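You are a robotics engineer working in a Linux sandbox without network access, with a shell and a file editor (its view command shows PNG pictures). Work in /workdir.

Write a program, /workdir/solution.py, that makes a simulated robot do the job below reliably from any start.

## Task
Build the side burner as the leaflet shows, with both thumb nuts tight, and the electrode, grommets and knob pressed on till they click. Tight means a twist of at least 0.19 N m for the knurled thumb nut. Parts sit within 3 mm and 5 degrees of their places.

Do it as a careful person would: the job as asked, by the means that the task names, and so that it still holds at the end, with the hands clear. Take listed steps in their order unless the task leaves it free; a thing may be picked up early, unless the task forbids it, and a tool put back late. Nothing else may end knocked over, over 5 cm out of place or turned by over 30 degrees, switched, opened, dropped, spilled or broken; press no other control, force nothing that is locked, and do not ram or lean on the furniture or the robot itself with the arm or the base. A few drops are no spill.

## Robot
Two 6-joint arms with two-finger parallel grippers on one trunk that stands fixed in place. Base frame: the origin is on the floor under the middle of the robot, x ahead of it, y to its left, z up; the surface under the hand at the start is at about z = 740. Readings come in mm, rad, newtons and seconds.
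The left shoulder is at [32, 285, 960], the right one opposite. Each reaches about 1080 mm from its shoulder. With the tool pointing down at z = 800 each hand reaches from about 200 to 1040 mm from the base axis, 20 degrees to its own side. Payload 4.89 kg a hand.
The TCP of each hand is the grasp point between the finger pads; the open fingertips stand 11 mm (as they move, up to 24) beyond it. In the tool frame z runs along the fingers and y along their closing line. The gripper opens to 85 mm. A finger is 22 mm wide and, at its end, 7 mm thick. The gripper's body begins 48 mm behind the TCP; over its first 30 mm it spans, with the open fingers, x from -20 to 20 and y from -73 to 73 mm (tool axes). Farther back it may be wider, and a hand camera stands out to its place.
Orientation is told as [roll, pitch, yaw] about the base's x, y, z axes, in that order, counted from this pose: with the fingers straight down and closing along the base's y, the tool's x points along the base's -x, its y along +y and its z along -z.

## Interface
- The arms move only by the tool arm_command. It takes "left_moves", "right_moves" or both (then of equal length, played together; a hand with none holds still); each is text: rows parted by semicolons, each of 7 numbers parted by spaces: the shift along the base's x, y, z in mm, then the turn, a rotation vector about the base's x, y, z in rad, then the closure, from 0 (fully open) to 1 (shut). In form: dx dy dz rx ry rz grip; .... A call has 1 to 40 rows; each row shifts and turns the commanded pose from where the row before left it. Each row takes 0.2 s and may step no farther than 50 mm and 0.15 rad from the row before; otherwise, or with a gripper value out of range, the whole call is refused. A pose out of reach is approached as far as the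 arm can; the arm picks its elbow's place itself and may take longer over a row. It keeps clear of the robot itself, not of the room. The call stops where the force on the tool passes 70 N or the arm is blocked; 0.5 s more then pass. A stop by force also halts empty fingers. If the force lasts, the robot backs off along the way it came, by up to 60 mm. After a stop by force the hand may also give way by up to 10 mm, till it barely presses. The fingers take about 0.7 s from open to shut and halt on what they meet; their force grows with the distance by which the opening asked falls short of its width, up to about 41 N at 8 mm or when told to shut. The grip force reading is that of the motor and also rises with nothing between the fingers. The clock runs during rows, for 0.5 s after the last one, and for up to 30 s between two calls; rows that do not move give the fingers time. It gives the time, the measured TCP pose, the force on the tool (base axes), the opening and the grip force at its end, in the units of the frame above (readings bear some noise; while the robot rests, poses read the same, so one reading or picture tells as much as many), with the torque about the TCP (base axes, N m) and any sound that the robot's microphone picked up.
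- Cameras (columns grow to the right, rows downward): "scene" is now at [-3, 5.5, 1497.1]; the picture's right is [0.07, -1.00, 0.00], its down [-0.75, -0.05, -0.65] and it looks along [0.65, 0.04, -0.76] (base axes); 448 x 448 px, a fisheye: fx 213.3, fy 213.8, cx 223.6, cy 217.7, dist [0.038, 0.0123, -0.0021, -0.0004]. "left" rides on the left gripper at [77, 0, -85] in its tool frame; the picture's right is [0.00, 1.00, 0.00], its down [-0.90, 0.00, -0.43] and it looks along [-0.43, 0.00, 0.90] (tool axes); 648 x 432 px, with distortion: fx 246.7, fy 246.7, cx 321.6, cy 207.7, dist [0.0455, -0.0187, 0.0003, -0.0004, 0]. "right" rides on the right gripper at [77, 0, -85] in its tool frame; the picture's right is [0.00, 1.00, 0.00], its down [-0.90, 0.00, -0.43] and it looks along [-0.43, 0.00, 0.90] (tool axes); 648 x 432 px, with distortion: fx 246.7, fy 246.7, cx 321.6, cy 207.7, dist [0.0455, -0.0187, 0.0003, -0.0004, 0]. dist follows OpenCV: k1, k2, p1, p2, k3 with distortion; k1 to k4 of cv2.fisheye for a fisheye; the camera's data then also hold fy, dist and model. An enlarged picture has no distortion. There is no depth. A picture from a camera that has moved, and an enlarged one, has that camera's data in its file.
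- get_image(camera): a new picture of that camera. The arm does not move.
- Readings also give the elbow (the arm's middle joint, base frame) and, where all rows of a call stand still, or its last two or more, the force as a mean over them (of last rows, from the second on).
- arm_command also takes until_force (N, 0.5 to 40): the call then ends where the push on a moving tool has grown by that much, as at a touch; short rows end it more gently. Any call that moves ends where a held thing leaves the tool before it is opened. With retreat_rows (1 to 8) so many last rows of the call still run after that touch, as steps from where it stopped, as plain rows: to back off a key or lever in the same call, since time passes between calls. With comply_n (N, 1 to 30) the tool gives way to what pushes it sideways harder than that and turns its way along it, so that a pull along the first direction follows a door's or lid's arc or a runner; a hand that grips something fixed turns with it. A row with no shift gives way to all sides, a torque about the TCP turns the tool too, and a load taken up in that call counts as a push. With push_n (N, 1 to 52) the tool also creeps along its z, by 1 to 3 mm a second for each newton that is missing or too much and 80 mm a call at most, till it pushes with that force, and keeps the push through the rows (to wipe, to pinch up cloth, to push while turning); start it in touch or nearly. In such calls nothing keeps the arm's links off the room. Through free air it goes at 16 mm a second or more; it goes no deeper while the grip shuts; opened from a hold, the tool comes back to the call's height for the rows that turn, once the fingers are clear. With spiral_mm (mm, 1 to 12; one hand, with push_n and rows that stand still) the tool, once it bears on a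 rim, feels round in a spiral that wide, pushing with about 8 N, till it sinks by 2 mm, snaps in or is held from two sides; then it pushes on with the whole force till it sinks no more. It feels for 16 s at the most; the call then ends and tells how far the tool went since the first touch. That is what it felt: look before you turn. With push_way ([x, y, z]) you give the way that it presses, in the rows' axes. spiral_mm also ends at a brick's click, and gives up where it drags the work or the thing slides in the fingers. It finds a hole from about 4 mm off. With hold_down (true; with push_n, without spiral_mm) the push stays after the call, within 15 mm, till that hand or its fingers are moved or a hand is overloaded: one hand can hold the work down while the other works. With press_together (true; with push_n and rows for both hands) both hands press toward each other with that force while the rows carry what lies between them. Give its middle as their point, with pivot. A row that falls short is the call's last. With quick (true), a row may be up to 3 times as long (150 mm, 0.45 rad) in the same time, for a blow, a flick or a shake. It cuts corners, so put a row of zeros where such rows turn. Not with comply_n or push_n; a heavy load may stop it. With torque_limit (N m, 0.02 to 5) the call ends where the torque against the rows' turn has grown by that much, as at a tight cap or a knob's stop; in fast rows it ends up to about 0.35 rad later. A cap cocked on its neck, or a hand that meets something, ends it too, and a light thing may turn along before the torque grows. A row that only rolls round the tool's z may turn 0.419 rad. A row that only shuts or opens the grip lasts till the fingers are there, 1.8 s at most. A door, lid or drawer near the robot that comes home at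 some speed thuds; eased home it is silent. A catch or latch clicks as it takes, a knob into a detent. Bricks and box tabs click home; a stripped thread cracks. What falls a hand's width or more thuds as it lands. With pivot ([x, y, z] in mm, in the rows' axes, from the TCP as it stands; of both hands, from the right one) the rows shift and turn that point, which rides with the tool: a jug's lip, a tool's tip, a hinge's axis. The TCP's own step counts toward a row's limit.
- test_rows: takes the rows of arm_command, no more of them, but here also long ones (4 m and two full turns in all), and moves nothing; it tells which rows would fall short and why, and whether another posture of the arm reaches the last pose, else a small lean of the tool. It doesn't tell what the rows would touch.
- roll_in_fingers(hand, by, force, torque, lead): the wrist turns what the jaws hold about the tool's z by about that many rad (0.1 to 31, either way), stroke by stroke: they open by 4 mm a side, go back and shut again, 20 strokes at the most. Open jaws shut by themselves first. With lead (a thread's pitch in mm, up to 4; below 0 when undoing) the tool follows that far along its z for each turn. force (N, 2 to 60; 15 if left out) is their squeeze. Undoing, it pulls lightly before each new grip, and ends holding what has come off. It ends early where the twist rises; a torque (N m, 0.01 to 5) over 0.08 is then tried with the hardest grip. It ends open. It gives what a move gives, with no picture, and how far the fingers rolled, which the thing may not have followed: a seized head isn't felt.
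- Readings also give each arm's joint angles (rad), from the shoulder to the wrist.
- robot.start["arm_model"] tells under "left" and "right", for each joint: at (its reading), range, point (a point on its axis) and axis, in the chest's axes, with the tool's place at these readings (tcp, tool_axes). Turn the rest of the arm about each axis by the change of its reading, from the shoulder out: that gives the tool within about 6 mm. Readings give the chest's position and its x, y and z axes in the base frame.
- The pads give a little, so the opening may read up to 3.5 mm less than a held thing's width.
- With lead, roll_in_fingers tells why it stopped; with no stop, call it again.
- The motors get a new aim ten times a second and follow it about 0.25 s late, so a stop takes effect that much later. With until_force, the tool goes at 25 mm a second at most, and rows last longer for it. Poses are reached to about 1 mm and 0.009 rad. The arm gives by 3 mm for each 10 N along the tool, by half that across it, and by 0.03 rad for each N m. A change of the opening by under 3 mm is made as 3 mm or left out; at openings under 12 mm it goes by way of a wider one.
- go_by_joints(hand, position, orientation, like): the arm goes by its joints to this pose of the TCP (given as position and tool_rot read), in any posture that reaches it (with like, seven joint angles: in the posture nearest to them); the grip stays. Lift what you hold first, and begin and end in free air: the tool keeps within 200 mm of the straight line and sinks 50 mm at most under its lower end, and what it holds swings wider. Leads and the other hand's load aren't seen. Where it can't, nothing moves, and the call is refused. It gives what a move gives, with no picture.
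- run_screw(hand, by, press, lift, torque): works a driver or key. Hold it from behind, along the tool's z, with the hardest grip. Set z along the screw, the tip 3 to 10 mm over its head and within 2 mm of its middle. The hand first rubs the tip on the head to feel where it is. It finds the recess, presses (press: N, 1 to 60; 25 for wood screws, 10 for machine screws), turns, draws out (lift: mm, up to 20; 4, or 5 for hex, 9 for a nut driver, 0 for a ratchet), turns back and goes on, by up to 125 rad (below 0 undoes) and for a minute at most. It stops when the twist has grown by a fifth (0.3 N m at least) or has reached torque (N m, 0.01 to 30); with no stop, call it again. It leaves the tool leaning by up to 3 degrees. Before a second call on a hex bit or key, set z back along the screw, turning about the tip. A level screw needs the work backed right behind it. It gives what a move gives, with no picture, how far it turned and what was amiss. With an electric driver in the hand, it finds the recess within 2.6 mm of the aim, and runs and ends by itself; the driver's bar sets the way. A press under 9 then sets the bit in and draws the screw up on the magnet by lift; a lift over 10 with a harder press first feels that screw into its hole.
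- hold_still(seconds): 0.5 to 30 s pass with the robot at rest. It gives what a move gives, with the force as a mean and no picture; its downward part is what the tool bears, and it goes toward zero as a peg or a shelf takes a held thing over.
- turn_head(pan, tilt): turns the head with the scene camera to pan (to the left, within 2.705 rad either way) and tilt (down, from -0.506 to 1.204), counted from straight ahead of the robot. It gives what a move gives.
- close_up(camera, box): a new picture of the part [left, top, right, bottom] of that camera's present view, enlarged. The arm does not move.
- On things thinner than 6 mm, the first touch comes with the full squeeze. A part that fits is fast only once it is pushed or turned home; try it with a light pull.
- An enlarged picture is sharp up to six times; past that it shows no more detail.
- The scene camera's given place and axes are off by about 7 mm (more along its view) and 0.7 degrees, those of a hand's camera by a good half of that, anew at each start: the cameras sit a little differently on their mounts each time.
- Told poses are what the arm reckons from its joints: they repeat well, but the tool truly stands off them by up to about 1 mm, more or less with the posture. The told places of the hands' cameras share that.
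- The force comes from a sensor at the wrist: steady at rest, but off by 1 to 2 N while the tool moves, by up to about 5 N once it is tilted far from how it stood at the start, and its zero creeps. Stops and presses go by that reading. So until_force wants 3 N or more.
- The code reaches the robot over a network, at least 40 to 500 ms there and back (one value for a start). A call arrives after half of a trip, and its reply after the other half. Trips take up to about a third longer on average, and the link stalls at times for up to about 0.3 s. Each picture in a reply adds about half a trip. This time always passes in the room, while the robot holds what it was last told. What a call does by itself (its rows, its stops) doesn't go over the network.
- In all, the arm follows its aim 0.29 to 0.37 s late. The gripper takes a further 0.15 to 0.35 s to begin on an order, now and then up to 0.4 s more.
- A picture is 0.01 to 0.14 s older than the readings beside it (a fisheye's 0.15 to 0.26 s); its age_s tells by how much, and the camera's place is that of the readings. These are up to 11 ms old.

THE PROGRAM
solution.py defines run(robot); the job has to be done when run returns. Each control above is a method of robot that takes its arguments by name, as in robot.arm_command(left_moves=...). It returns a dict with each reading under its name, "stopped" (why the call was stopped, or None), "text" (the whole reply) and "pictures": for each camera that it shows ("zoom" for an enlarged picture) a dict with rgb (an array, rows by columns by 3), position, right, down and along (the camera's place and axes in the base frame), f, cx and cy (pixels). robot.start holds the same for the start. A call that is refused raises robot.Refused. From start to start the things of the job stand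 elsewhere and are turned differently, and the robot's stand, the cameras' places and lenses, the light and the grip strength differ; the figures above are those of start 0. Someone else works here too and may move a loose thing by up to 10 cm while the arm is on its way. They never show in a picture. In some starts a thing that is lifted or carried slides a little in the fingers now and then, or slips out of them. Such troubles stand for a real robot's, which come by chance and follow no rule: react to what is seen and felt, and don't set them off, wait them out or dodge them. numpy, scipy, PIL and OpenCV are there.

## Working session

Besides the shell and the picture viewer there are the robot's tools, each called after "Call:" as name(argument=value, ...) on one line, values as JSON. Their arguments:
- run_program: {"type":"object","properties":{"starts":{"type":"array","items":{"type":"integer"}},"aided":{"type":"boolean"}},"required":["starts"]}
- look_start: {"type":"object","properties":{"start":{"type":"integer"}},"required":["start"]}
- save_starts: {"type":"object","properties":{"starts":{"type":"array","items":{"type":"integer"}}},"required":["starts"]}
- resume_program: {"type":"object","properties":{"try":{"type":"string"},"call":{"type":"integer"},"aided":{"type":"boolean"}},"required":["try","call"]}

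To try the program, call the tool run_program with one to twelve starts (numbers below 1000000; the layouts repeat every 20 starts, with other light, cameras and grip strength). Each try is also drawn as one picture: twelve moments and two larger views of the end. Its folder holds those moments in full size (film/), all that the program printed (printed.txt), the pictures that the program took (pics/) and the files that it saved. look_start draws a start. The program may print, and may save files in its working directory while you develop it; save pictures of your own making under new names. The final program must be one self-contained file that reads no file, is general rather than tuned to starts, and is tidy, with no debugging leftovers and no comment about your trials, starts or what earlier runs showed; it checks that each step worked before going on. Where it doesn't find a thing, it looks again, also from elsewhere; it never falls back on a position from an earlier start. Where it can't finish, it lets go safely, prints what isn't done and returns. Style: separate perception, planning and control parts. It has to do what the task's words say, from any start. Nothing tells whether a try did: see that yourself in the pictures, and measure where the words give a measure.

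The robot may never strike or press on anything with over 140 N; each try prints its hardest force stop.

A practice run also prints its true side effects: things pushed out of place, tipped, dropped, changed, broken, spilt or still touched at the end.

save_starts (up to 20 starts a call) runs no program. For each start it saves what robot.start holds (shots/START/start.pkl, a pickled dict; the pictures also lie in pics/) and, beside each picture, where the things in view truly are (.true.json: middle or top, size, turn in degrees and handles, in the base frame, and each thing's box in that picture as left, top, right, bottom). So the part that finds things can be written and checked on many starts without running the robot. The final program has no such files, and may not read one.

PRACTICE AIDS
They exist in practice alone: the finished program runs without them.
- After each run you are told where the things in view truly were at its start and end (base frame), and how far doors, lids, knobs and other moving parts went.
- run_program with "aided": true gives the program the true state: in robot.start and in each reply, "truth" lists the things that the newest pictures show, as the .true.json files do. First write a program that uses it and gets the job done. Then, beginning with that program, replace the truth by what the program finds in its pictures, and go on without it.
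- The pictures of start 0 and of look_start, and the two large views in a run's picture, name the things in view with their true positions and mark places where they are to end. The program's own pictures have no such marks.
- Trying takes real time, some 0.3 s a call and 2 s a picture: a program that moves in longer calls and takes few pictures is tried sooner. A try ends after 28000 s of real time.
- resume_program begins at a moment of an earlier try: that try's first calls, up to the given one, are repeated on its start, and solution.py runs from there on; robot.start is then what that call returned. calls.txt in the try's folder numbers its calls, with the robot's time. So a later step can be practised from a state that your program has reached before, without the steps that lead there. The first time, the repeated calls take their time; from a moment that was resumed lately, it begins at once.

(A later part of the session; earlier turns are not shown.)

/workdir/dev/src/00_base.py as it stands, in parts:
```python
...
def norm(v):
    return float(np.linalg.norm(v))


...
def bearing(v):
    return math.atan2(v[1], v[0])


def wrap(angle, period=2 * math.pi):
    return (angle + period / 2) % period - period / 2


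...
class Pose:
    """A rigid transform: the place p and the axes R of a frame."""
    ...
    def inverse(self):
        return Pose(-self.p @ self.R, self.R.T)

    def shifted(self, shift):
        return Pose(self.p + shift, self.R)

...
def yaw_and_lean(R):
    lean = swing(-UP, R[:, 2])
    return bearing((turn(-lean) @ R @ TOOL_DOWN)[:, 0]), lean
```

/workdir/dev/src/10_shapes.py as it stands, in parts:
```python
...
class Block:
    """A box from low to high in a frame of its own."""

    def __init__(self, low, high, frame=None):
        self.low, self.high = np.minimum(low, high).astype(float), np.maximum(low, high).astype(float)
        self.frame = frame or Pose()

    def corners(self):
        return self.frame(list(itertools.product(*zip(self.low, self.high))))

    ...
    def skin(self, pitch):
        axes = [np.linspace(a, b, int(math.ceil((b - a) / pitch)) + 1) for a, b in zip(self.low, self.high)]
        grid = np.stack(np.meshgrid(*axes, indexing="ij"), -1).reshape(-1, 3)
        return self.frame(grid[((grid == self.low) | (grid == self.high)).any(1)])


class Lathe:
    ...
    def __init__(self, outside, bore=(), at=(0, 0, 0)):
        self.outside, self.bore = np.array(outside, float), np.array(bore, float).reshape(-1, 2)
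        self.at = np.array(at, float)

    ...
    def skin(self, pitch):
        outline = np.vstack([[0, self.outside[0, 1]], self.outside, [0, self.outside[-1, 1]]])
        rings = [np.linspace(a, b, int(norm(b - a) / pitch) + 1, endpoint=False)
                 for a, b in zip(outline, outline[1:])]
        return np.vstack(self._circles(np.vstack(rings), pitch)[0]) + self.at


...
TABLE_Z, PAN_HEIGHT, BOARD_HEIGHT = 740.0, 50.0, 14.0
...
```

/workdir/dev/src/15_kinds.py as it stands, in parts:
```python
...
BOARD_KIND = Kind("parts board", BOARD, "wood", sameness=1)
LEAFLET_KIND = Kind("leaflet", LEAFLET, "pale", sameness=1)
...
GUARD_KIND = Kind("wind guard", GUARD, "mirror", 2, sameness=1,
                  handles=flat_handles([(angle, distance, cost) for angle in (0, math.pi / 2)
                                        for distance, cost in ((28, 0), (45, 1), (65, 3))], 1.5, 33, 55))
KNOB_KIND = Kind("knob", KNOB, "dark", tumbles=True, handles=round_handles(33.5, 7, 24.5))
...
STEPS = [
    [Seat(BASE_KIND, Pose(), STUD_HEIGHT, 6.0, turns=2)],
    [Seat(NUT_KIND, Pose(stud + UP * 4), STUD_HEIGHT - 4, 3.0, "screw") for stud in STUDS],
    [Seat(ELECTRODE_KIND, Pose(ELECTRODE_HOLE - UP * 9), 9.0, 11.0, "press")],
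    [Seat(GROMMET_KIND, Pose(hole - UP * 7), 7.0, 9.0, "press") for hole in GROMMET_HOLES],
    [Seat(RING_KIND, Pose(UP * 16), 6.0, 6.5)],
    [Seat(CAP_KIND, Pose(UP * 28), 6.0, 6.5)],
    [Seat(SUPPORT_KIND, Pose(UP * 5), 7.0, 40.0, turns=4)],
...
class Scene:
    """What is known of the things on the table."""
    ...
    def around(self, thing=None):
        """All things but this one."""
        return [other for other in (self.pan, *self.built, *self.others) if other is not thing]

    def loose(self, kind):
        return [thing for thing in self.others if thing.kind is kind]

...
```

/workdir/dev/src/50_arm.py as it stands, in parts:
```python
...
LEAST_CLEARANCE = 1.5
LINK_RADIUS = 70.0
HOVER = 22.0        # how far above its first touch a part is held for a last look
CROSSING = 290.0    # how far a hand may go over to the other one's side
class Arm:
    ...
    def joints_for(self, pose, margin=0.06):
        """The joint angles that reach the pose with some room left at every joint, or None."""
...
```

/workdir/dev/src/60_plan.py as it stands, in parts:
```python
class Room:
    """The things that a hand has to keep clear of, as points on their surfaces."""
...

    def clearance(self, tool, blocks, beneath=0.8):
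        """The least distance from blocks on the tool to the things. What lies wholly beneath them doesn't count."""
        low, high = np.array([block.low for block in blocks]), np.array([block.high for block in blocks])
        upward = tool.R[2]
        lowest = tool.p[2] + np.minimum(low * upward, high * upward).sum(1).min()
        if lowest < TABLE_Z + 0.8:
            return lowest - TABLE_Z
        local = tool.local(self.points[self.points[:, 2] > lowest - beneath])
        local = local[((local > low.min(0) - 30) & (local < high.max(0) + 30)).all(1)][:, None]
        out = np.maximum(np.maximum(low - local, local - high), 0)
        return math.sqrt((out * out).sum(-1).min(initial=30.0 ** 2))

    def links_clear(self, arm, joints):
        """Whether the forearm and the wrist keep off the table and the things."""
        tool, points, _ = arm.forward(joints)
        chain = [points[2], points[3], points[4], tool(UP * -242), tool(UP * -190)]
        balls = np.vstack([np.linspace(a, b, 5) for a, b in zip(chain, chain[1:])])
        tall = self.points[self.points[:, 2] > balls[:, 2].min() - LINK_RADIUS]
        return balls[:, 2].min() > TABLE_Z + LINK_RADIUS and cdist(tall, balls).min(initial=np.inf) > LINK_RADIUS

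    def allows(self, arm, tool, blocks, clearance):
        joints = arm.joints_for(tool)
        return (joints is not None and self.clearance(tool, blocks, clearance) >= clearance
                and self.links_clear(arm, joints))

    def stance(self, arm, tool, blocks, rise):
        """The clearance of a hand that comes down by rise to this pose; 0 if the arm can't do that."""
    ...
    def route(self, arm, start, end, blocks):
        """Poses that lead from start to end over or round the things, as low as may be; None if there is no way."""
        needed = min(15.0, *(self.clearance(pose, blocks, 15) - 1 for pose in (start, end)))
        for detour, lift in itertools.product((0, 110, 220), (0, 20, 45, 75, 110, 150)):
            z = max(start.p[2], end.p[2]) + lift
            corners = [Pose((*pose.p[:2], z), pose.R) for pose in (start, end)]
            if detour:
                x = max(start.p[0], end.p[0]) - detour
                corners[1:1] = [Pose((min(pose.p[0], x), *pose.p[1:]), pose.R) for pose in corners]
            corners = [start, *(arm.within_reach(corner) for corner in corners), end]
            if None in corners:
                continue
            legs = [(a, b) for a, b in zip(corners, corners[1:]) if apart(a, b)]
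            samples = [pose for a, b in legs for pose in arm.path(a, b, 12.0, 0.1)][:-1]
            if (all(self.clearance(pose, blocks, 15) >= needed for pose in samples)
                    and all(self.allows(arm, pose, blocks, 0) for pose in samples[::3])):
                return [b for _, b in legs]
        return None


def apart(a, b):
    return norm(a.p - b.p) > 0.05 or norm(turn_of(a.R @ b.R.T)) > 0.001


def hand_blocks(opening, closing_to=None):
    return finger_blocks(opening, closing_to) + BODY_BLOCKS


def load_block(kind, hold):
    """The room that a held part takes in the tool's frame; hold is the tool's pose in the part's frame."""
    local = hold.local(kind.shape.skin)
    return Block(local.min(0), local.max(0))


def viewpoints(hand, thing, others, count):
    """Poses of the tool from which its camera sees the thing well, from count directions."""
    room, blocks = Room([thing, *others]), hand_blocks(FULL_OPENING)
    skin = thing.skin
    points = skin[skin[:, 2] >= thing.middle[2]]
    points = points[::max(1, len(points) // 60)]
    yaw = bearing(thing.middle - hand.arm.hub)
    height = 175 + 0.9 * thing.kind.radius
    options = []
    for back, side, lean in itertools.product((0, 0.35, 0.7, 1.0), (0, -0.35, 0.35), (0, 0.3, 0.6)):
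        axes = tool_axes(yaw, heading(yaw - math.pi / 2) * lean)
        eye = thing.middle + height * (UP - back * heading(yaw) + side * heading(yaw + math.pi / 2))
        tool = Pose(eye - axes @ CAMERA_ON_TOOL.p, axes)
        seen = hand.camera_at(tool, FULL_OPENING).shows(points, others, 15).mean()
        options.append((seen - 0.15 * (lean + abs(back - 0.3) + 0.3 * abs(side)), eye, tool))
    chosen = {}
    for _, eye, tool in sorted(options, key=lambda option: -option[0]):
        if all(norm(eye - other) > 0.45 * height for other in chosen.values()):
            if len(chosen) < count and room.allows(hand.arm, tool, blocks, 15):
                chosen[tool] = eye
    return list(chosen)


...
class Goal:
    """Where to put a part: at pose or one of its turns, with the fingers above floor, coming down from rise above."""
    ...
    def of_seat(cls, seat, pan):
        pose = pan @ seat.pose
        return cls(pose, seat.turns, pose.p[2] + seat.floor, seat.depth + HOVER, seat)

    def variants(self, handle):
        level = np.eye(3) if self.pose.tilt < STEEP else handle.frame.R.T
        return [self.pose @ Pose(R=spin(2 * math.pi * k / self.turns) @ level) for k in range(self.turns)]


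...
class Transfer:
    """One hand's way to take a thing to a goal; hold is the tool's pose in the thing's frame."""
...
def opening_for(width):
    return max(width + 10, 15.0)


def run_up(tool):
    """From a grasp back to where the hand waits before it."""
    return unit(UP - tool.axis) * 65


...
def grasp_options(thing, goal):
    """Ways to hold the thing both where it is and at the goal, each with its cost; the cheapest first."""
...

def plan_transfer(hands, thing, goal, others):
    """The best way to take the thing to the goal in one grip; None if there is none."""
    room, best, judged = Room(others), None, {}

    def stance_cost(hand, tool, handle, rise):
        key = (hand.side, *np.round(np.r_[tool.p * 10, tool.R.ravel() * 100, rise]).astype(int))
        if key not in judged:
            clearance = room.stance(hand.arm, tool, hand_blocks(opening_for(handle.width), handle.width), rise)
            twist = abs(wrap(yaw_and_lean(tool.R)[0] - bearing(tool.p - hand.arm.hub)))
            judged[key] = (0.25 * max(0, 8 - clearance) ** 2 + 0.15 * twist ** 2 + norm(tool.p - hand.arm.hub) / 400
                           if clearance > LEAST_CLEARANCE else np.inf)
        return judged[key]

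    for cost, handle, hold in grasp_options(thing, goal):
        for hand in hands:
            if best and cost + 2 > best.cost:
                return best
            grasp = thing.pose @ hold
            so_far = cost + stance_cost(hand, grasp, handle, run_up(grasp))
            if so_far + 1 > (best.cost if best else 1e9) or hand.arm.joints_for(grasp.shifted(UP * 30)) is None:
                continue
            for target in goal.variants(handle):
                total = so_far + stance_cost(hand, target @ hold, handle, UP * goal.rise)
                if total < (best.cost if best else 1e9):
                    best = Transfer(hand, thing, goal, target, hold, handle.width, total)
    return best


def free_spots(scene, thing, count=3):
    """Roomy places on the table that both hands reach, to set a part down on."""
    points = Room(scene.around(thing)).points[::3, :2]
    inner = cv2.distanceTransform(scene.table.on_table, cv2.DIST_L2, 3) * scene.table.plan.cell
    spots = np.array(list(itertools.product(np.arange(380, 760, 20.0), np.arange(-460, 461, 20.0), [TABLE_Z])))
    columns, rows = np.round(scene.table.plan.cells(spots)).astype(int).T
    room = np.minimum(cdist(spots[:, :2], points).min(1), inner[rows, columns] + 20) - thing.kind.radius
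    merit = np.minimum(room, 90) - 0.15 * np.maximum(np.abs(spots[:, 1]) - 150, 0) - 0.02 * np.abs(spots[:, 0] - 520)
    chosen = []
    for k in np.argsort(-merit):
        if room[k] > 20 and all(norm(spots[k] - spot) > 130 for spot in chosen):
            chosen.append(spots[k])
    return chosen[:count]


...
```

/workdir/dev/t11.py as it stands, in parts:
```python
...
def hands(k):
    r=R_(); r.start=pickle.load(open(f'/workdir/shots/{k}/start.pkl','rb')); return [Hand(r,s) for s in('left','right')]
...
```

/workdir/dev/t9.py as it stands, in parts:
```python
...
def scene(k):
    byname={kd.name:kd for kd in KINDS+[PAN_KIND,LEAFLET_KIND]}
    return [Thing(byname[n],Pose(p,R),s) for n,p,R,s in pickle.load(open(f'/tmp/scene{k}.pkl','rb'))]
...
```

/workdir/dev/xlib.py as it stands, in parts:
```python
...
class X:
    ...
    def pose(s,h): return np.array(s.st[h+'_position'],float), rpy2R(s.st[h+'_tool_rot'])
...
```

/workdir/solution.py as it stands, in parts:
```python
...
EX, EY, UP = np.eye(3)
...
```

```bash
cd /workdir; ls; ls pics | head -50; ls runs; ls start0/pics; cat runs/00[5-9]*/printed.txt 2>/dev/null | cut -c1-420 | head -70
```

```text
dev
pics
runs
shots
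solution.py
start0
all_rightA.png
all_rightB.png
all_scene.png
leafA.png
leafB.png
m.png
m2.png
002_start0
003_start0
004_start0
005_start13
006_start0
007_start0
008_start0
009_start0
010_start0
011_start0
012_start11
012_start13
012_start17
012_start4
012_start5
012_start9
013_start0
013_start1
013_start10
013_start12
013_start14
013_start15
013_start16
013_start2
013_start3
013_start6
013_start7
013_start8
014_start18
014_start19
000_left.json
000_left.png
000_right.json
000_right.png
000_scene.json
000_scene.png
left 2.4 [772.0, 99.4, 889.8] [0.001, 0.004, 0.0] F [-0.3, -0.2, 0.3] T [0.01, -0.05, -0.01] w 85.3 0.0 None
left 5.5 [754.0, 143.6, 890.2] [-0.004, 0.0, 0.8] F [0.2, -0.3, -0.2] T [0.04, 0.02, -0.02] w 85.3 0.0 None
left 8.7 [711.6, 160.4, 890.0] [0.005, -0.002, 1.57] F [0.0, -0.3, 0.0] T [0.05, -0.01, -0.01] w 85.3 0.1 None
left 11.9 [664.1, 135.5, 890.0] [0.0, 0.002, 2.503] F [0.5, -0.3, 0.0] T [0.05, 0.08, -0.02] w 85.3 0.0 None
left 14.3 [674.1, 127.7, 889.8] [0.0, 0.0, 2.816] F [-0.4, 0.2, -0.2] T [-0.05, -0.04, -0.01] w 85.3 0.1 None
left 16.3 [674.0, 127.7, 889.8] [0.0, 0.0, 2.813] F [-0.5, -0.3, -0.1] T [0.03, -0.05, -0.01] w 85.3 0.0 None
left 18.4 [675.0, 128.4, 890.0] [0.0, 0.0, 2.813] F [-0.4, -0.6, -0.2] T [0.09, -0.06, -0.01] w 85.3 0.1 None
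left 26.2 [813.8, 101.0, 878.7] [-0.004, 0.374, 0.002] F [1.0, -0.9, 1.6] T [0.13, 0.04, -0.05] w 85.3 0.0 None
left 29.3 [715.8, 99.9, 923.1] [0.0, -0.4, -0.002] F [-1.3, 0.2, -2.2] T [-0.03, -0.28, -0.02] w 85.3 0.2 None
left 32.2 [771.8, 49.0, 900.9] [0.4, 0.002, 0.0] F [-1.0, -0.4, -0.9] T [0.11, -0.09, -0.08] w 85.3 0.0 None
left 35.2 [772.0, 150.2, 899.0] [-0.394, 0.0, 0.002] F [-0.2, -0.7, 0.9] T [0.12, -0.04, 0.01] w 85.3 0.1 None
left 1.6 [529.4, 184.6, 1055.6] [0.0, 0.0, 0.0] F [-0.1, -0.1, -0.2] T [0.01, -0.01, 0.01] w 85.3 0.1 None
left 2.7 [530.6, 184.9, 1055.4] [0.0, 0.0, 0.0] F [0.0, -0.2, 0.1] T [0.03, -0.01, 0.01] w 85.3 0.1 None
left 3.9 [530.6, 184.9, 1055.5] [0.0, 0.0, 0.0] F [0.0, -0.2, 0.2] T [0.03, -0.01, 0.01] w 85.3 0.0 None
left 5.0 [530.6, 184.9, 1055.5] [0.0, 0.0, 0.0] F [-0.1, -0.3, 0.0] T [0.05, -0.02, 0.0] w 85.3 0.0 None
left 6.1 [530.6, 184.9, 1055.5] [0.0, 0.0, 0.0] F [-0.1, -0.2, 0.2] T [0.02, -0.02, 0.01] w 85.3 0.0 None
left 7.3 [530.6, 184.9, 1055.5] [0.0, 0.0, 0.0] F [-0.2, -0.2, 0.0] T [0.03, -0.03, 0.0] w 85.3 0.2 None
left 8.4 [530.6, 184.9, 1055.5] [0.0, 0.0, 0.0] F [-0.2, -0.1, -0.1] T [0.02, -0.03, 0.01] w 85.3 0.1 None
left 9.5 [530.6, 184.9, 1055.5] [0.0, 0.0, 0.0] F [-0.1, -0.3, 0.0] T [0.04, -0.01, 0.01] w 85.3 0.1 None
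left 10.6 [531.1, 184.8, 1055.5] [0.0, 0.0, 0.009] F [0.0, -0.2, -0.2] T [0.01, -0.01, 0.0] w 85.3 0.1 None
[{'name': 'side burner pan', 'centre': [729.0, 100.0, 773.0], 'size': [281.0, 262.0, 67.0], 'yaw': 91.0, 'tilt': 0, 'foot_top_z': [740.0, 807.0]}, {'name': 'burner base', 'centre': [671.0, 352.0, 751.0], 'size': [148.0, 54.0, 22.0], 'yaw': -115.0, 'tilt': 0, 'foot_top_z': [740.0, 762.0]}, {'name': 'brass flame ring', 'centre': [464.0, 248.0, 749.0], 'size': [58.0, 58.0, 18.0], 'yaw': 9.0, 'tilt': 0, 'foot_top_z': [74
left 15.2 [523.1, 247.9, 780.0] [0.003, 0.194, -0.005] F [0.7, -0.3, 1.3] T [0.04, 0.07, -0.01] w 85.3 0.1 None
left 20.8 [568.3, 439.9, 778.2] [0.003, 0.195, 0.003] F [0.5, -0.3, 0.9] T [0.04, 0.05, -0.02] w 85.3 0.0 None
right 26.0 [611.5, -98.0, 784.6] [-0.002, 0.195, 0.005] F [0.3, -1.1, -0.6] T [0.17, 0.05, -0.02] w 85.3 0.1 None
right 31.9 [846.5, -123.7, 796.2] [-0.035, 0.178, 0.007] F [10.2, -2.9, 31.7] T [-1.09, -0.1, 0.35] w 83.6 0.0 None
STOPPED stopped in row 21 (right hand): the force on the tool changed by as much as was asked; the commanded pose now lies on the row's line, as far along as the tool got
touch85 right 10.0 [450.1, -99.8, 750.8] [0.0, 0.0, -0.004] F [0.6, -1.4, 1.0] T [0.2, 0.07, 0.01] w 85.3 0.3 ["stopped in row 21 (right hand): the force on the tool changed by as much as was asked; the commanded pose now lies on the row's line, as far along as the tool got"]
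STOPPED stopped in row 16 (right hand): the force on the tool changed by as much as was asked; the commanded pose now lies on the row's line, as far along as the tool got
touch70 right 17.3 [450.2, -99.7, 756.3] [0.0, 0.0, 0.005] F [0.1, -1.5, 1.7] T [0.25, 0.01, 0.02] w 70.3 0.0 ["stopped in row 16 (right hand): the force on the tool changed by as much as was asked; the commanded pose now lies on the row's line, as far along as the tool got"]
STOPPED stopped in row 12 (right hand): the force on the tool changed by as much as was asked; the commanded pose now lies on the row's line, as far along as the tool got
touch55 right 23.8 [450.3, -100.8, 759.9] [0.0, 0.0, -0.003] F [0.6, -1.0, 1.1] T [0.15, 0.06, 0.0] w 55.2 0.1 ["stopped in row 12 (right hand): the force on the tool changed by as much as was asked; the commanded pose now lies on the row's line, as far along as the tool got"]
STOPPED stopped in row 10 (right hand): the force on the tool changed by as much as was asked; the commanded pose now lies on the row's line, as far along as the tool got
touch40 right 29.8 [449.2, -100.1, 762.5] [0.0, 0.001, 0.005] F [0.5, -0.8, 0.6] T [0.11, 0.07, 0.01] w 40.3 0.1 ["stopped in row 10 (right hand): the force on the tool changed by as much as was asked; the commanded pose now lies on the row's line, as far along as the tool got"]
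STOPPED stopped in row 8 (right hand): the force on the tool changed by as much as was asked; the commanded pose now lies on the row's line, as far along as the tool got
touch25 right 35.6 [450.5, -99.9, 764.0] [0.0, 0.002, -0.003] F [0.2, -0.6, 0.7] T [0.08, 0.03, 0.01] w 25.2 0.2 ["stopped in row 8 (right hand): the force on the tool changed by as much as was asked; the commanded pose now lies on the row's line, as far along as the tool got"]
STOPPED stopped in row 8 (right hand): the force on the tool changed by as much as was asked; the commanded pose now lies on the row's line, as far along as the tool got
touch15 right 41.2 [449.7, -99.9, 764.1] [0.0, 0.002, -0.003] F [0.3, -0.3, 1.2] T [0.05, 0.02, 0.01] w 15.1 0.0 ["stopped in row 8 (right hand): the force on the tool changed by as much as was asked; the commanded pose now lies on the row's line, as far along as the tool got"]
STOPPED stopped in row 8 (right hand): the force on the tool changed by as much as was asked; the commanded pose now lies on the row's line, as far along as the tool got
touch8 right 46.9 [450.4, -99.9, 764.3] [0.0, -0.009, 0.005] F [0.8, -0.5, 0.8] T [0.07, 0.09, 0.01] w 8.8 0.0 ["stopped in row 8 (right hand): the force on the tool changed by as much as was asked; the commanded pose now lies on the row's line, as far along as the tool got"]
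STOPPED stopped in row 9 (right hand): the force on the tool changed by as much as was asked; the commanded pose now lies on the row's line, as far along as the tool got
touch0 right 52.7 [449.6, -99.7, 763.9] [0.0, 0.0, -0.004] F [0.4, -1.1, 0.8] T [0.17, 0.06, 0.0] w 0.0 33.4 ["stopped in row 9 (right hand): the force on the tool changed by as much as was asked; the commanded pose now lies on the row's line, as far along as the tool got"]
grip left 64.6 [464.2, 248.1, 765.2] [-0.002, 0.0, 0.0] F [-0.3, -0.2, 0.5] T [0.03, -0.03, 0.0] w 57.1 40.3 []
grip left 93.6 [509.2, 440.4, 764.2] [-0.002, 0.002, 0.004] F [0.1, -0.3, 0.2] T [0.05, 0.02, 0.0] w 58.0 40.6 []
grip left 123.2 [671.1, 351.9, 768.5] [0.0, -0.004, 1.135] F [0.4, -0.6, -0.1] T [0.08, 0.05, 0.0] w 54.0 40.6 []
grip left 151.8 [553.5, 152.3, 766.8] [0.002, 0.003, 0.004] F [0.2, -0.2, 0.1] T [0.03, 0.03, 0.0] w 24.8 40.8 []
grip right 189.3 [448.0, -247.1, 771.8] [0.0, 0.005, 0.005] F [0.4, -1.0, 0.6] T [0.15, 0.04, 0.02] w 11.5 41.0 []
grip right 219.7 [553.9, -98.2, 770.6] [0.004, 0.002, 1.571] F [0.5, -0.5, 0.0] T [0.07, 0.07, 0.01] w 38.4 40.3 []
 left 4.6 [785.9, 108.0, 896.1] [0.0, 0.0, 0.0] F [0.2, -0.2, 0.1] T [0.04, 0.03, -0.01] w 85.3 0.0 []
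 left 10.2 [883.6, 184.7, 846.2] [0.0, 0.0, 0.0] F [-0.3, -0.4, 0.0] T [0.04, -0.03, -0.01] w 85.3 0.2 []
 left 15.1 [748.0, 218.9, 846.6] [0.0, 0.0, 0.0] F [0.7, 0.4, 0.7] T [-0.06, 0.1, 0.0] w 85.3 0.1 []
 left 19.7 [689.5, 150.8, 846.6] [0.0, 0.0, 0.0] F [-0.3, 0.3, 0.4] T [-0.04, -0.05, -0.02] w 85.3 0.0 []
 left 25.4 [589.5, 215.6, 838.4] [-0.003, -0.904, 0.007] F [-4.0, 0.5, -4.5] T [-0.06, -0.85, -0.07] w 85.3 0.2 []
 left 33.6 [848.0, 562.0, 864.3] [0.002, 0.3, -0.002] F [0.4, -0.1, 1.8] T [0.03, -0.01, 0.01] w 85.3 0.0 []
 left 39.8 [692.0, 520.9, 815.4] [-0.007, -0.901, 0.372] F [-3.6, 0.6, -4.9] T [0.14, -0.82, -0.22] w 85.3 0.0 []
 right 46.3 [862.7, -229.4, 863.9] [0.0, 0.304, -0.002] F [0.8, -1.1, -0.7] T [0.16, 0.12, -0.06] w 85.3 0.1 []
 right 51.8 [771.9, -229.5, 862.5] [0.002, 0.001, -0.001] F [0.4, -0.8, 0.8] T [0.11, 0.06, 0.01] w 85.3 0.1 []
 right 56.8 [707.2, -211.5, 856.8] [0.0, 0.3, 0.0] F [0.6, -1.5, -0.3] T [0.2, 0.09, -0.06] w 85.3 0.0 []
 right 62.9 [553.0, -211.0, 808.2] [0.002, -0.899, 0.002] F [1.2, 0.4, 3.2] T [-0.01, 0.46, -0.03] w 85.3 0.0 []
```

View /workdir/start0/pics/000_scene.png

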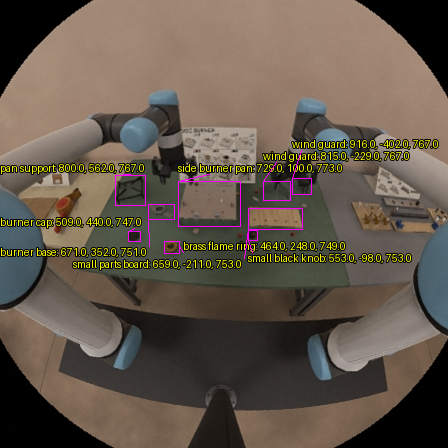

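View /workdir/pics/leafA.png

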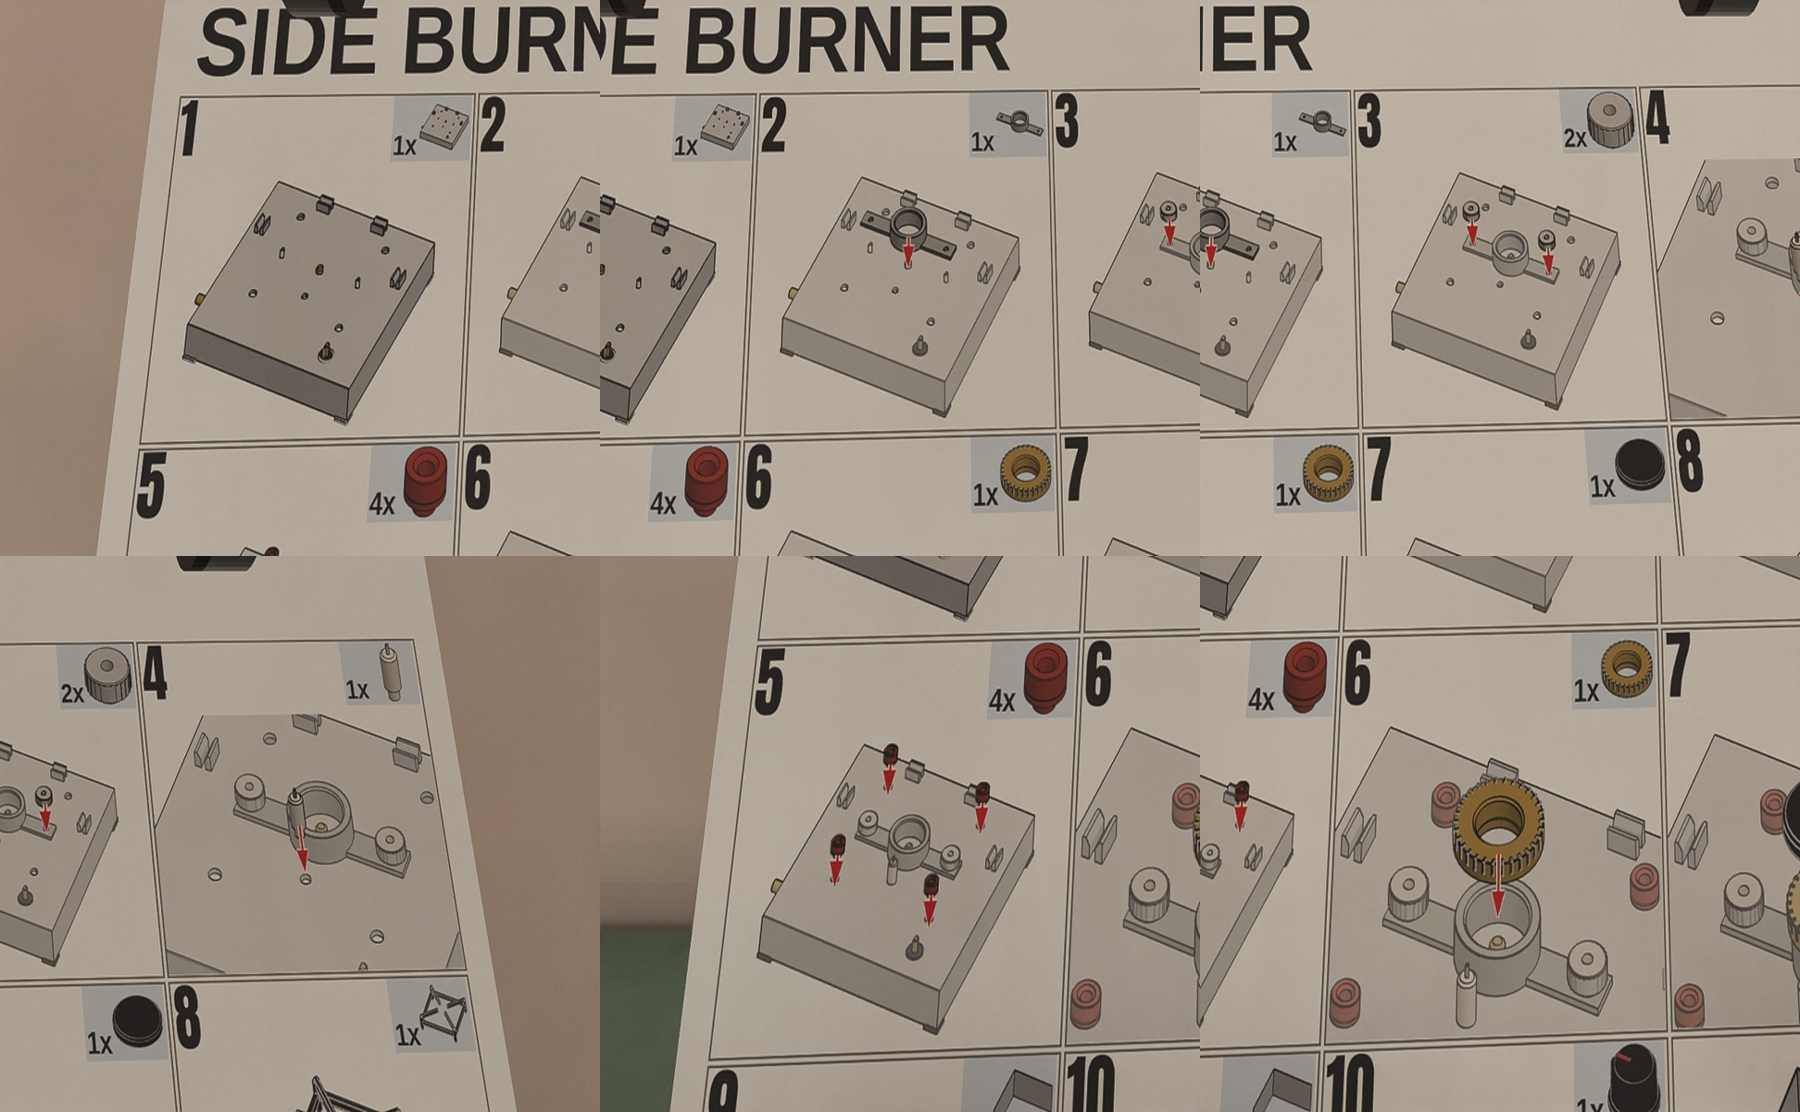

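View /workdir/pics/leafB.png

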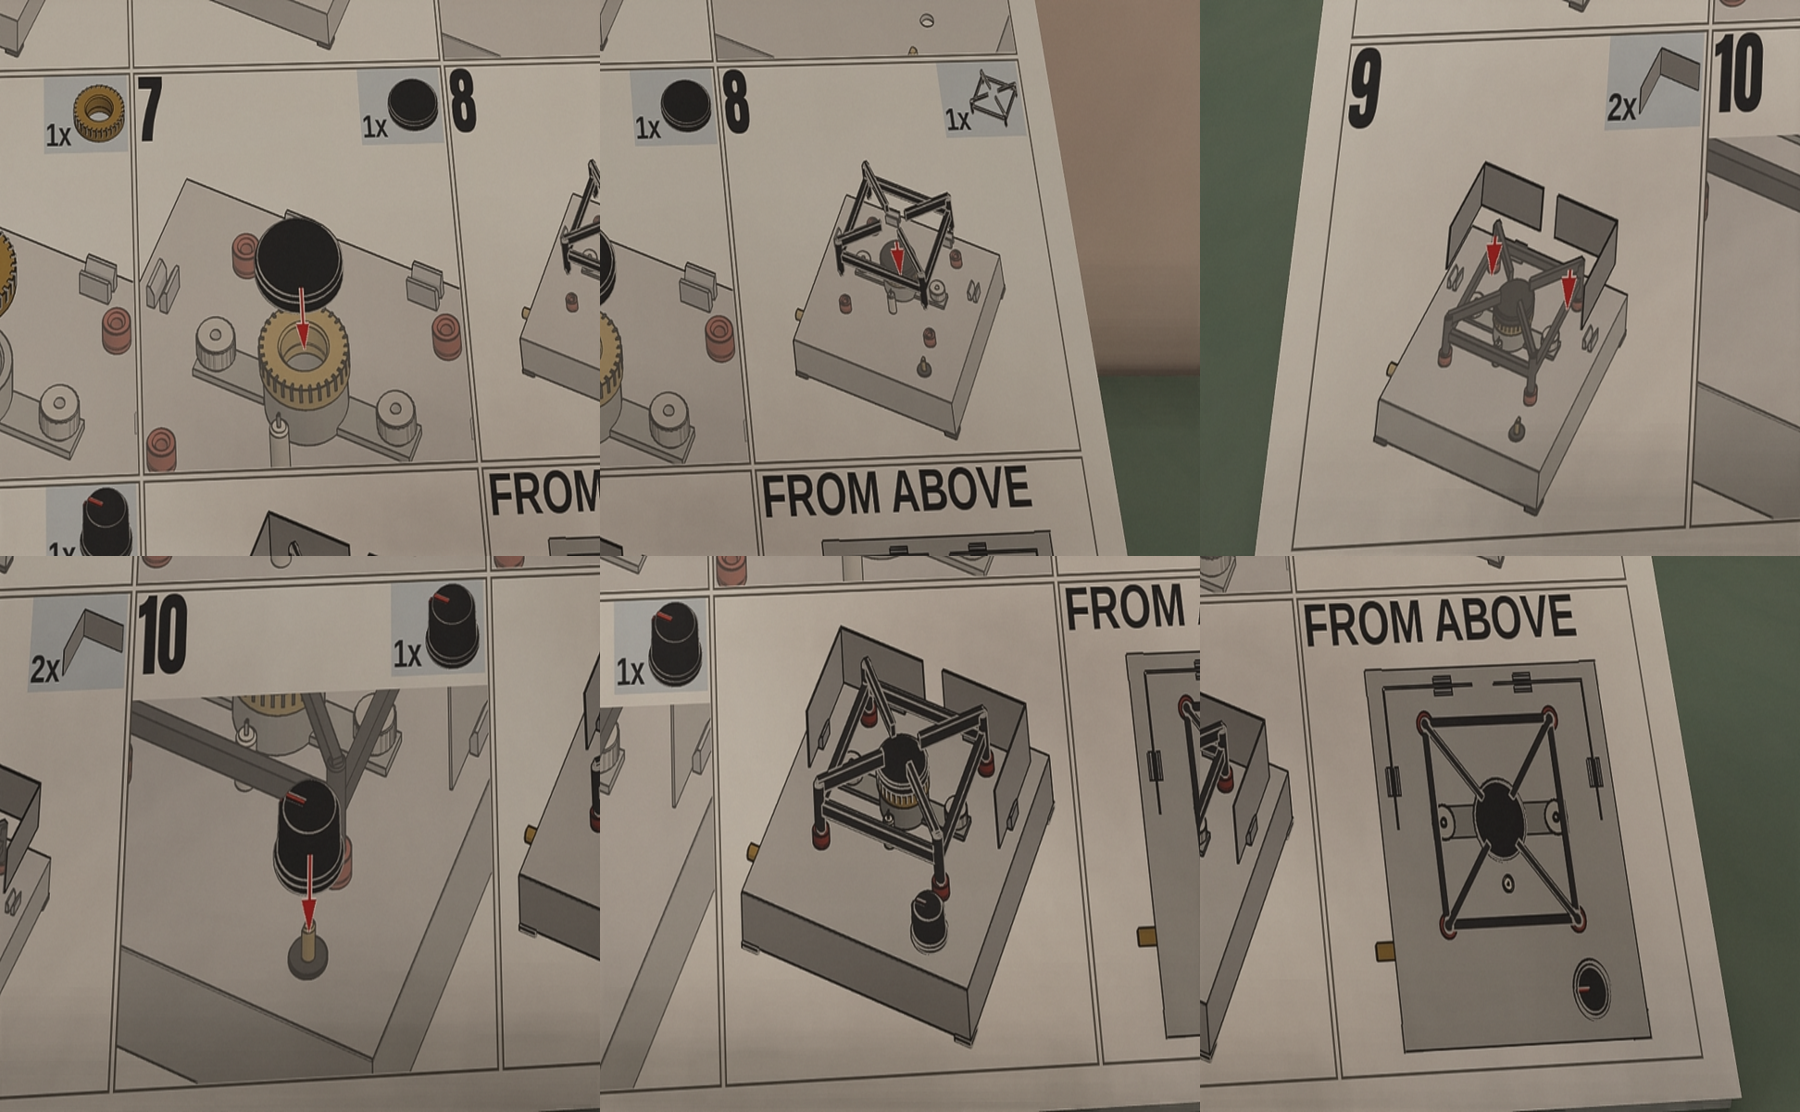

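```bash
cd /workdir/dev; ls /tmp/scene*.pkl | wc -l
sed -i 's/Seat(RING_KIND, Pose(UP \* 16), 6.0, 6.5)/Seat(RING_KIND, Pose(UP * 16), 6.0, 7.0)/; s/Seat(CAP_KIND, Pose(UP \* 28), 6.0, 6.5)/Seat(CAP_KIND, Pose(UP * 28), 6.0, 7.0)/' src/15_kinds.py
cat > t12.py <<'EOF'
from t11 import *
for k in (2,5,10,19,15):
    H=hands(k); sc=scene(k)
    S_=Scene(sc[0].pose); S_.others=[t for t in sc[1:] if t.kind in (LEAFLET_KIND,BOARD_KIND,GUARD_KIND,KNOB_KIND)]
    S_.filled=[s for st in STEPS[:-2] for s in st]
    for seat in STEPS[-2]+STEPS[-1]:
        th=min(S_.loose(seat.kind),key=lambda t:norm(t.middle-S_.pan.pose(seat.pose.p)))
        tr=plan_transfer(H,th,Goal.of_seat(seat,S_.pan.pose),S_.around(th))
        if tr:
            g=th.pose@tr.hold; p=tr.target@tr.hold; room=Room(S_.around(th)); bl=hand_blocks(tr.width)+[load_block(th.kind,tr.hold)]
            a,b=g.shifted(UP*30),p.shifted(UP*tr.goal.rise)
            rt=room.route(tr.hand.arm,a,b,bl)
            print(k,th.kind.name,tr.hand.side,round(tr.cost,1),a.p,yaw_and_lean(a.R),b.p,yaw_and_lean(b.R),'route',rt and len(rt), [round(room.clearance(x,bl,15),1) for x in (a,b)],[room.allows(tr.hand.arm,x,bl,0) for x in (a,b)])
        S_.others.remove(th); S_.filled.append(seat)
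EOF
python t12.py
```

```text
20
2 wind guard left 4.5 [ 709.318 -161.741  826.745] (-1.7486036923462545, array([0., 0., 0.])) [781.466 -22.095 880.745] (-0.03371727259217091, array([0., 0., 0.])) route 2 [30.0, 0.0] [np.True_, np.True_]
2 wind guard right 8.5 [ 844.896 -322.791  826.831] (0.23935227693969213, array([ 0.095, -0.389,  0.   ])) [784.578 201.928 880.831] (-0.033717272592170666, array([-0.013, -0.4  ,  0.   ])) route None [np.float64(-6.5), 0.0] [np.False_, np.True_]
2 knob right 5.9 [ 520.941 -335.132  801.342] (0.7853981633974483, array([ 0.141, -0.141,  0.   ])) [595.022  23.076 860.342] (-0.8191154359896189, array([-0.146, -0.137,  0.   ])) route 2 [16.4, 14.3] [np.True_, np.True_]
5 wind guard right 4.7 [ 898.001 -174.233  826.745] (1.570374461610821, array([0., 0., 0.])) [883.293 -64.659 880.745] (0.07032774868513868, array([0., 0., 0.])) route 2 [16.3, 0.0] [np.True_, np.True_]
5 wind guard right 9.6 [ 861.648 -272.006  826.831] (-0.15149910807287098, array([-0.06 , -0.395,  0.   ])) [846.164 157.281 880.831] (0.07032774868513893, array([ 0.028, -0.399,  0.   ])) route None [np.float64(-6.5), 0.0] [np.False_, np.True_]
5 knob right 4.5 [ 959.115 -266.987  799.807] (1.0471975511965976, array([0., 0., 0.])) [695.153 -40.82  858.807] (-0.45327102691315996, array([0., 0., 0.])) route 3 [30.0, 15.6] [np.True_, np.True_]
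10 wind guard right 4.7 [ 881.213 -156.582  826.745] (1.621353281747381, array([0., 0., 0.])) [872.483 -77.893 880.745] (0.01453075088834931, array([0., 0., 0.])) route 2 [30.0, 0.0] [np.True_, np.True_]
10 wind guard right 8.9 [ 965.089 -341.722  826.831] (0.5965351337118756, array([ 0.225, -0.331,  0.   ])) [864.788 146.019 880.831] (0.014530750888349556, array([ 0.006, -0.4  ,  0.   ])) route None [np.float64(-6.5), 0.0] [np.False_, np.True_]
10 knob right 3.7 [584.073 -75.241 799.807] (1.3089969389957472, array([0., 0., 0.])) [685.965 -43.6   858.807] (-0.24726863691079987, array([0., 0., 0.])) route 2 [30.0, 19.6] [np.True_, np.True_]
19 wind guard right 4.5 [ 933.24  -244.787  826.745] (0.08740343192364286, array([0., 0., 0.])) [879.821 -67.567 880.745] (0.060852979426570745, array([0., 0., 0.])) route 2 [30.0, 0.0] [np.True_, np.True_]
19 wind guard right 9.5 [ 854.197 -409.224  826.831] (-0.03715346211789529, array([-0.015, -0.4  ,  0.   ])) [844.797 154.714 880.831] (0.06085297942657099, array([ 0.024, -0.399,  0.   ])) route None [np.float64(-6.5), 0.0] [np.False_, np.True_]
15 wind guard right 4.6 [ 869.431 -259.264  826.745] (-1.6933050417686681, array([0., 0., 0.])) [626.741  95.022 880.745] (0.09136613588949655, array([0., 0., 0.])) route 2 [30.0, 0.0] [np.True_, np.True_]
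15 wind guard right 4.7 [ 875.572 -387.274  826.745] (-2.5140548086007573, array([0., 0., 0.])) [ 647.179 -128.044  880.745] (0.09136613588949678, array([0., 0., 0.])) route 2 [30.0, 0.0] [np.True_, np.True_]
15 knob right 3.9 [ 639.22  -390.934  813.807] (-0.7853981633974485, array([0., 0., 0.])) [815.341  75.147 858.807] (0.8767642992869448, array([0., 0., 0.])) route None [30.0, 15.3] [np.True_, np.True_]
```

```bash
cd /workdir/dev; python - <<'EOF'
import re
p='src/60_plan.py'; s=open(p).read()
old=s[s.index('    def clearance(self, tool, blocks, beneath=0.8):'):s.index('    def links_clear')]
new='''    def clearance(self, tool, blocks, beneath=0.8):
        """The least distance from blocks on the tool to the things. What lies wholly beneath them doesn't count."""
        least = 30.0
        for frame, group in itertools.groupby(blocks, lambda block: block.frame):
            low, high = np.array([(block.low, block.high) for block in group]).transpose(1, 0, 2)
            pose = tool @ frame
            lowest = pose.p[2] + np.minimum(low * pose.R[2], high * pose.R[2]).sum(1).min()
            if lowest < TABLE_Z + 0.8:
                return lowest - TABLE_Z - 0.8
            local = pose.local(self.points[self.points[:, 2] > lowest - beneath])
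            local = local[((local > low.min(0) - least) & (local < high.max(0) + least)).all(1)][:, None]
            out = np.maximum(np.maximum(low - local, local - high), 0)
            least = math.sqrt((out * out).sum(-1).min(initial=least ** 2))
        return least

'''
s=s.replace(old,new)
old=s[s.index('def load_block('):s.index('def viewpoints')]
new='''def load_blocks(kind, hold):
    """The room that a held part takes; hold is the tool's pose in the part's frame."""
    frame, solids = hold.inverse(), kind.shape.solids
    skins = [solid.skin(5.0) for solid in solids] if len(solids) < 4 else [kind.shape.skin]
    return [Block(skin.min(0), skin.max(0), frame) for skin in skins]


'''
s=s.replace(old,new)
old=s[s.index('def plan_transfer('):s.index('def free_spots')]
new='''def transfers(hands, thing, goal, room):
    """The ways to take the thing to the goal in one grip that leave the hand room at both ends; the cheapest first."""
    judged, waiting = {}, []

    def stance_cost(hand, tool, handle, rise):
        key = (hand.side, *np.round(np.r_[tool.p * 10, tool.R.ravel() * 100, rise]).astype(int))
        if key not in judged:
            clearance = room.stance(hand.arm, tool, hand_blocks(opening_for(handle.width), handle.width), rise)
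            twist = abs(wrap(yaw_and_lean(tool.R)[0] - bearing(tool.p - hand.arm.hub)))
            reach = norm(tool(UP * -242) - hand.arm.hub)
            judged[key] = (0.25 * max(0, 8 - clearance) ** 2 + 0.15 * twist ** 2 + reach / 400 + max(0, reach - 850) / 30
                           if clearance > LEAST_CLEARANCE else np.inf)
        return judged[key]

    for cost, handle, hold in grasp_options(thing, goal):
        waiting.sort(key=lambda way: way.cost)
        while waiting and waiting[0].cost < cost + 2:
            yield waiting.pop(0)
        grasp = thing.pose @ hold
        for hand in hands:
            so_far = cost + stance_cost(hand, grasp, handle, run_up(grasp))
            if np.isfinite(so_far) and hand.arm.joints_for(grasp.shifted(UP * LIFT)) is not None:
                ways = [Transfer(hand, thing, goal, target, hold, handle.width,
                                 so_far + stance_cost(hand, target @ hold, handle, UP * goal.rise))
                        for target in goal.variants(handle)]
                waiting += [way for way in ways if np.isfinite(way.cost)]
    yield from sorted(waiting, key=lambda way: way.cost)


def plan_transfer(hands, thing, goal, others):
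    """The best way to take the thing to the goal in one grip; None if there is none."""
    room = Room(others)
    for way in itertools.islice(transfers(hands, thing, goal, room), 12):
        start, end = (thing.pose @ way.hold).shifted(UP * LIFT), (way.target @ way.hold).shifted(UP * goal.rise)
        if room.route(way.hand.arm, start, end, hand_blocks(way.width) + load_blocks(thing.kind, way.hold)):
            return way
    return None


'''
s=s.replace(old,new)
s=s.replace("""            legs = [(a, b) for a, b in zip(corners, corners[1:]) if apart(a, b)]
""","""            legs = [(a, b) for a, b in zip(corners, corners[1:]) if apart(a, b)] or [(start, end)]
""")
open(p,'w').write(s)
p='src/50_arm.py'; s=open(p).read()
s=s.replace("HOVER = 22.0 ","LIFT = 30.0         # how far a part is lifted before it is carried off\nHOVER = 22.0 ")
open(p,'w').write(s)
p='src/10_shapes.py'; s=open(p).read()
s=s.replace('''    def __init__(self, low, high, frame=None):
        self.low, self.high = np.minimum(low, high).astype(float), np.maximum(low, high).astype(float)
        self.frame = frame or Pose()
''','''    def __init__(self, low, high, frame=Pose()):
        self.low, self.high = np.minimum(low, high).astype(float), np.maximum(low, high).astype(float)
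        self.frame = frame
''')
open(p,'w').write(s)
EOF
sed -i 's/+\[load_block(th.kind,tr.hold)\]/+load_blocks(th.kind,tr.hold)/' t11.py t12.py; time python t11.py
```

```text
L0 |elec r4(0.0,0.0)->[480.  60.]T1.6 8s l13(1.1,0.5)  total 17s
L1 |elec NONE  total 61s
L2 |elec r3(0.0,0.0)->[ 403. -250.]T1.6 8s r12(1.1,0.5) |guar r10(0.4,0.4)  total 19s
L3 |elec r19(0.5,1.1) |guar r8(0.2,0.2)  total 12s
L4 |elec r14(0.5,1.1) |grom r10(0.4,0.4) 4s |guar r9(0.2,0.2)  total 14s
L5 |nut r6(0.2,0.2)->[ 520. -140.]T0.0 6s l4(0.0,0.0) |elec r13(1.1,0.5) |grom r5(0.2,0.2)->[520. -30.]T1.6 12s r11(1.1,0.5)->[520. -20.]T0.0 r4(0.0,0.0) |grom r9(0.4,0.4) 5s |grom r11(0.4,0.4) 5s |guar r11(0.5,0.5)  total 43s
L6 |elec r13(0.5,1.1)  total 8s
L7 |elec r12(1.1,0.5)  total 8s
L8 |elec r11(0.5,0.5)->[440.  40.]T1.6 11s l12(1.1,0.5) |grom r8(0.2,0.2) 4s |guar r10(0.2,0.2)  total 23s
L9 |nut r4(0.0,0.0)->[624. 214.]T1.6 7s l11(0.5,1.1)->[620. 220.]T0.0 l3(0.0,0.0) |elec r5(0.0,0.0)->[630. 203.]T1.6 9s l12(0.5,1.1)  total 24s
L10 |nut r8(0.0,0.0) |elec r12(1.1,0.5) |grom r10(0.2,0.2) |grom r10(0.4,0.4) 5s |guar r11(0.4,0.4)  total 19s
L11 |elec r19(0.5,1.1)  total 10s
L12 |elec r3(0.0,0.0)->[ 480. -140.]T1.6 8s r12(1.1,0.5) |grom r8(0.2,0.2) |guar r11(0.2,0.2)  total 20s
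L13 |nut r17(0.7,0.4)->[520. 140.]T0.0 l3(0.0,0.0) |elec r12(1.1,0.5) |knob r8(0.2,0.4)  total 13s
L14 |elec r14(1.1,0.5)  total 10s
L15 |elec r15(1.1,0.5)  total 11s
L16 |elec l12(1.1,0.5)  total 9s
L17 |nut r9(0.3,0.0)->[524. 134.]T1.6 10s l11(0.5,1.1)->[520. 140.]T0.0 l3(0.0,0.0) |elec r11(1.1,0.5) |guar r9(0.0,0.0)  total 20s
L18 |elec r15(0.4,0.4)->[ 430. -117.]T1.6 10s l12(0.5,1.1) |grom r11(0.5,1.1)->[ 420. -120.]T0.0 r3(0.0,0.0)  total 18s
L19 |elec r5(0.0,0.0)->[530.  43.]T1.6 8s l12(0.5,1.1) |grom r4(0.0,0.0)->[520.  30.]T1.6 10s l11(1.1,0.5)->[520.  40.]T0.0 l4(0.0,0.0) |guar r11(0.5,0.5) |knob l11(1.1,0.5)->[520.  93.]T1.6 27s l11(1.1,0.5)->[520.  80.]T0.0 r4(0.0,0.0)  total 63s
real	4m25.060s
user	7m47.116s
sys	0m4.259s
```

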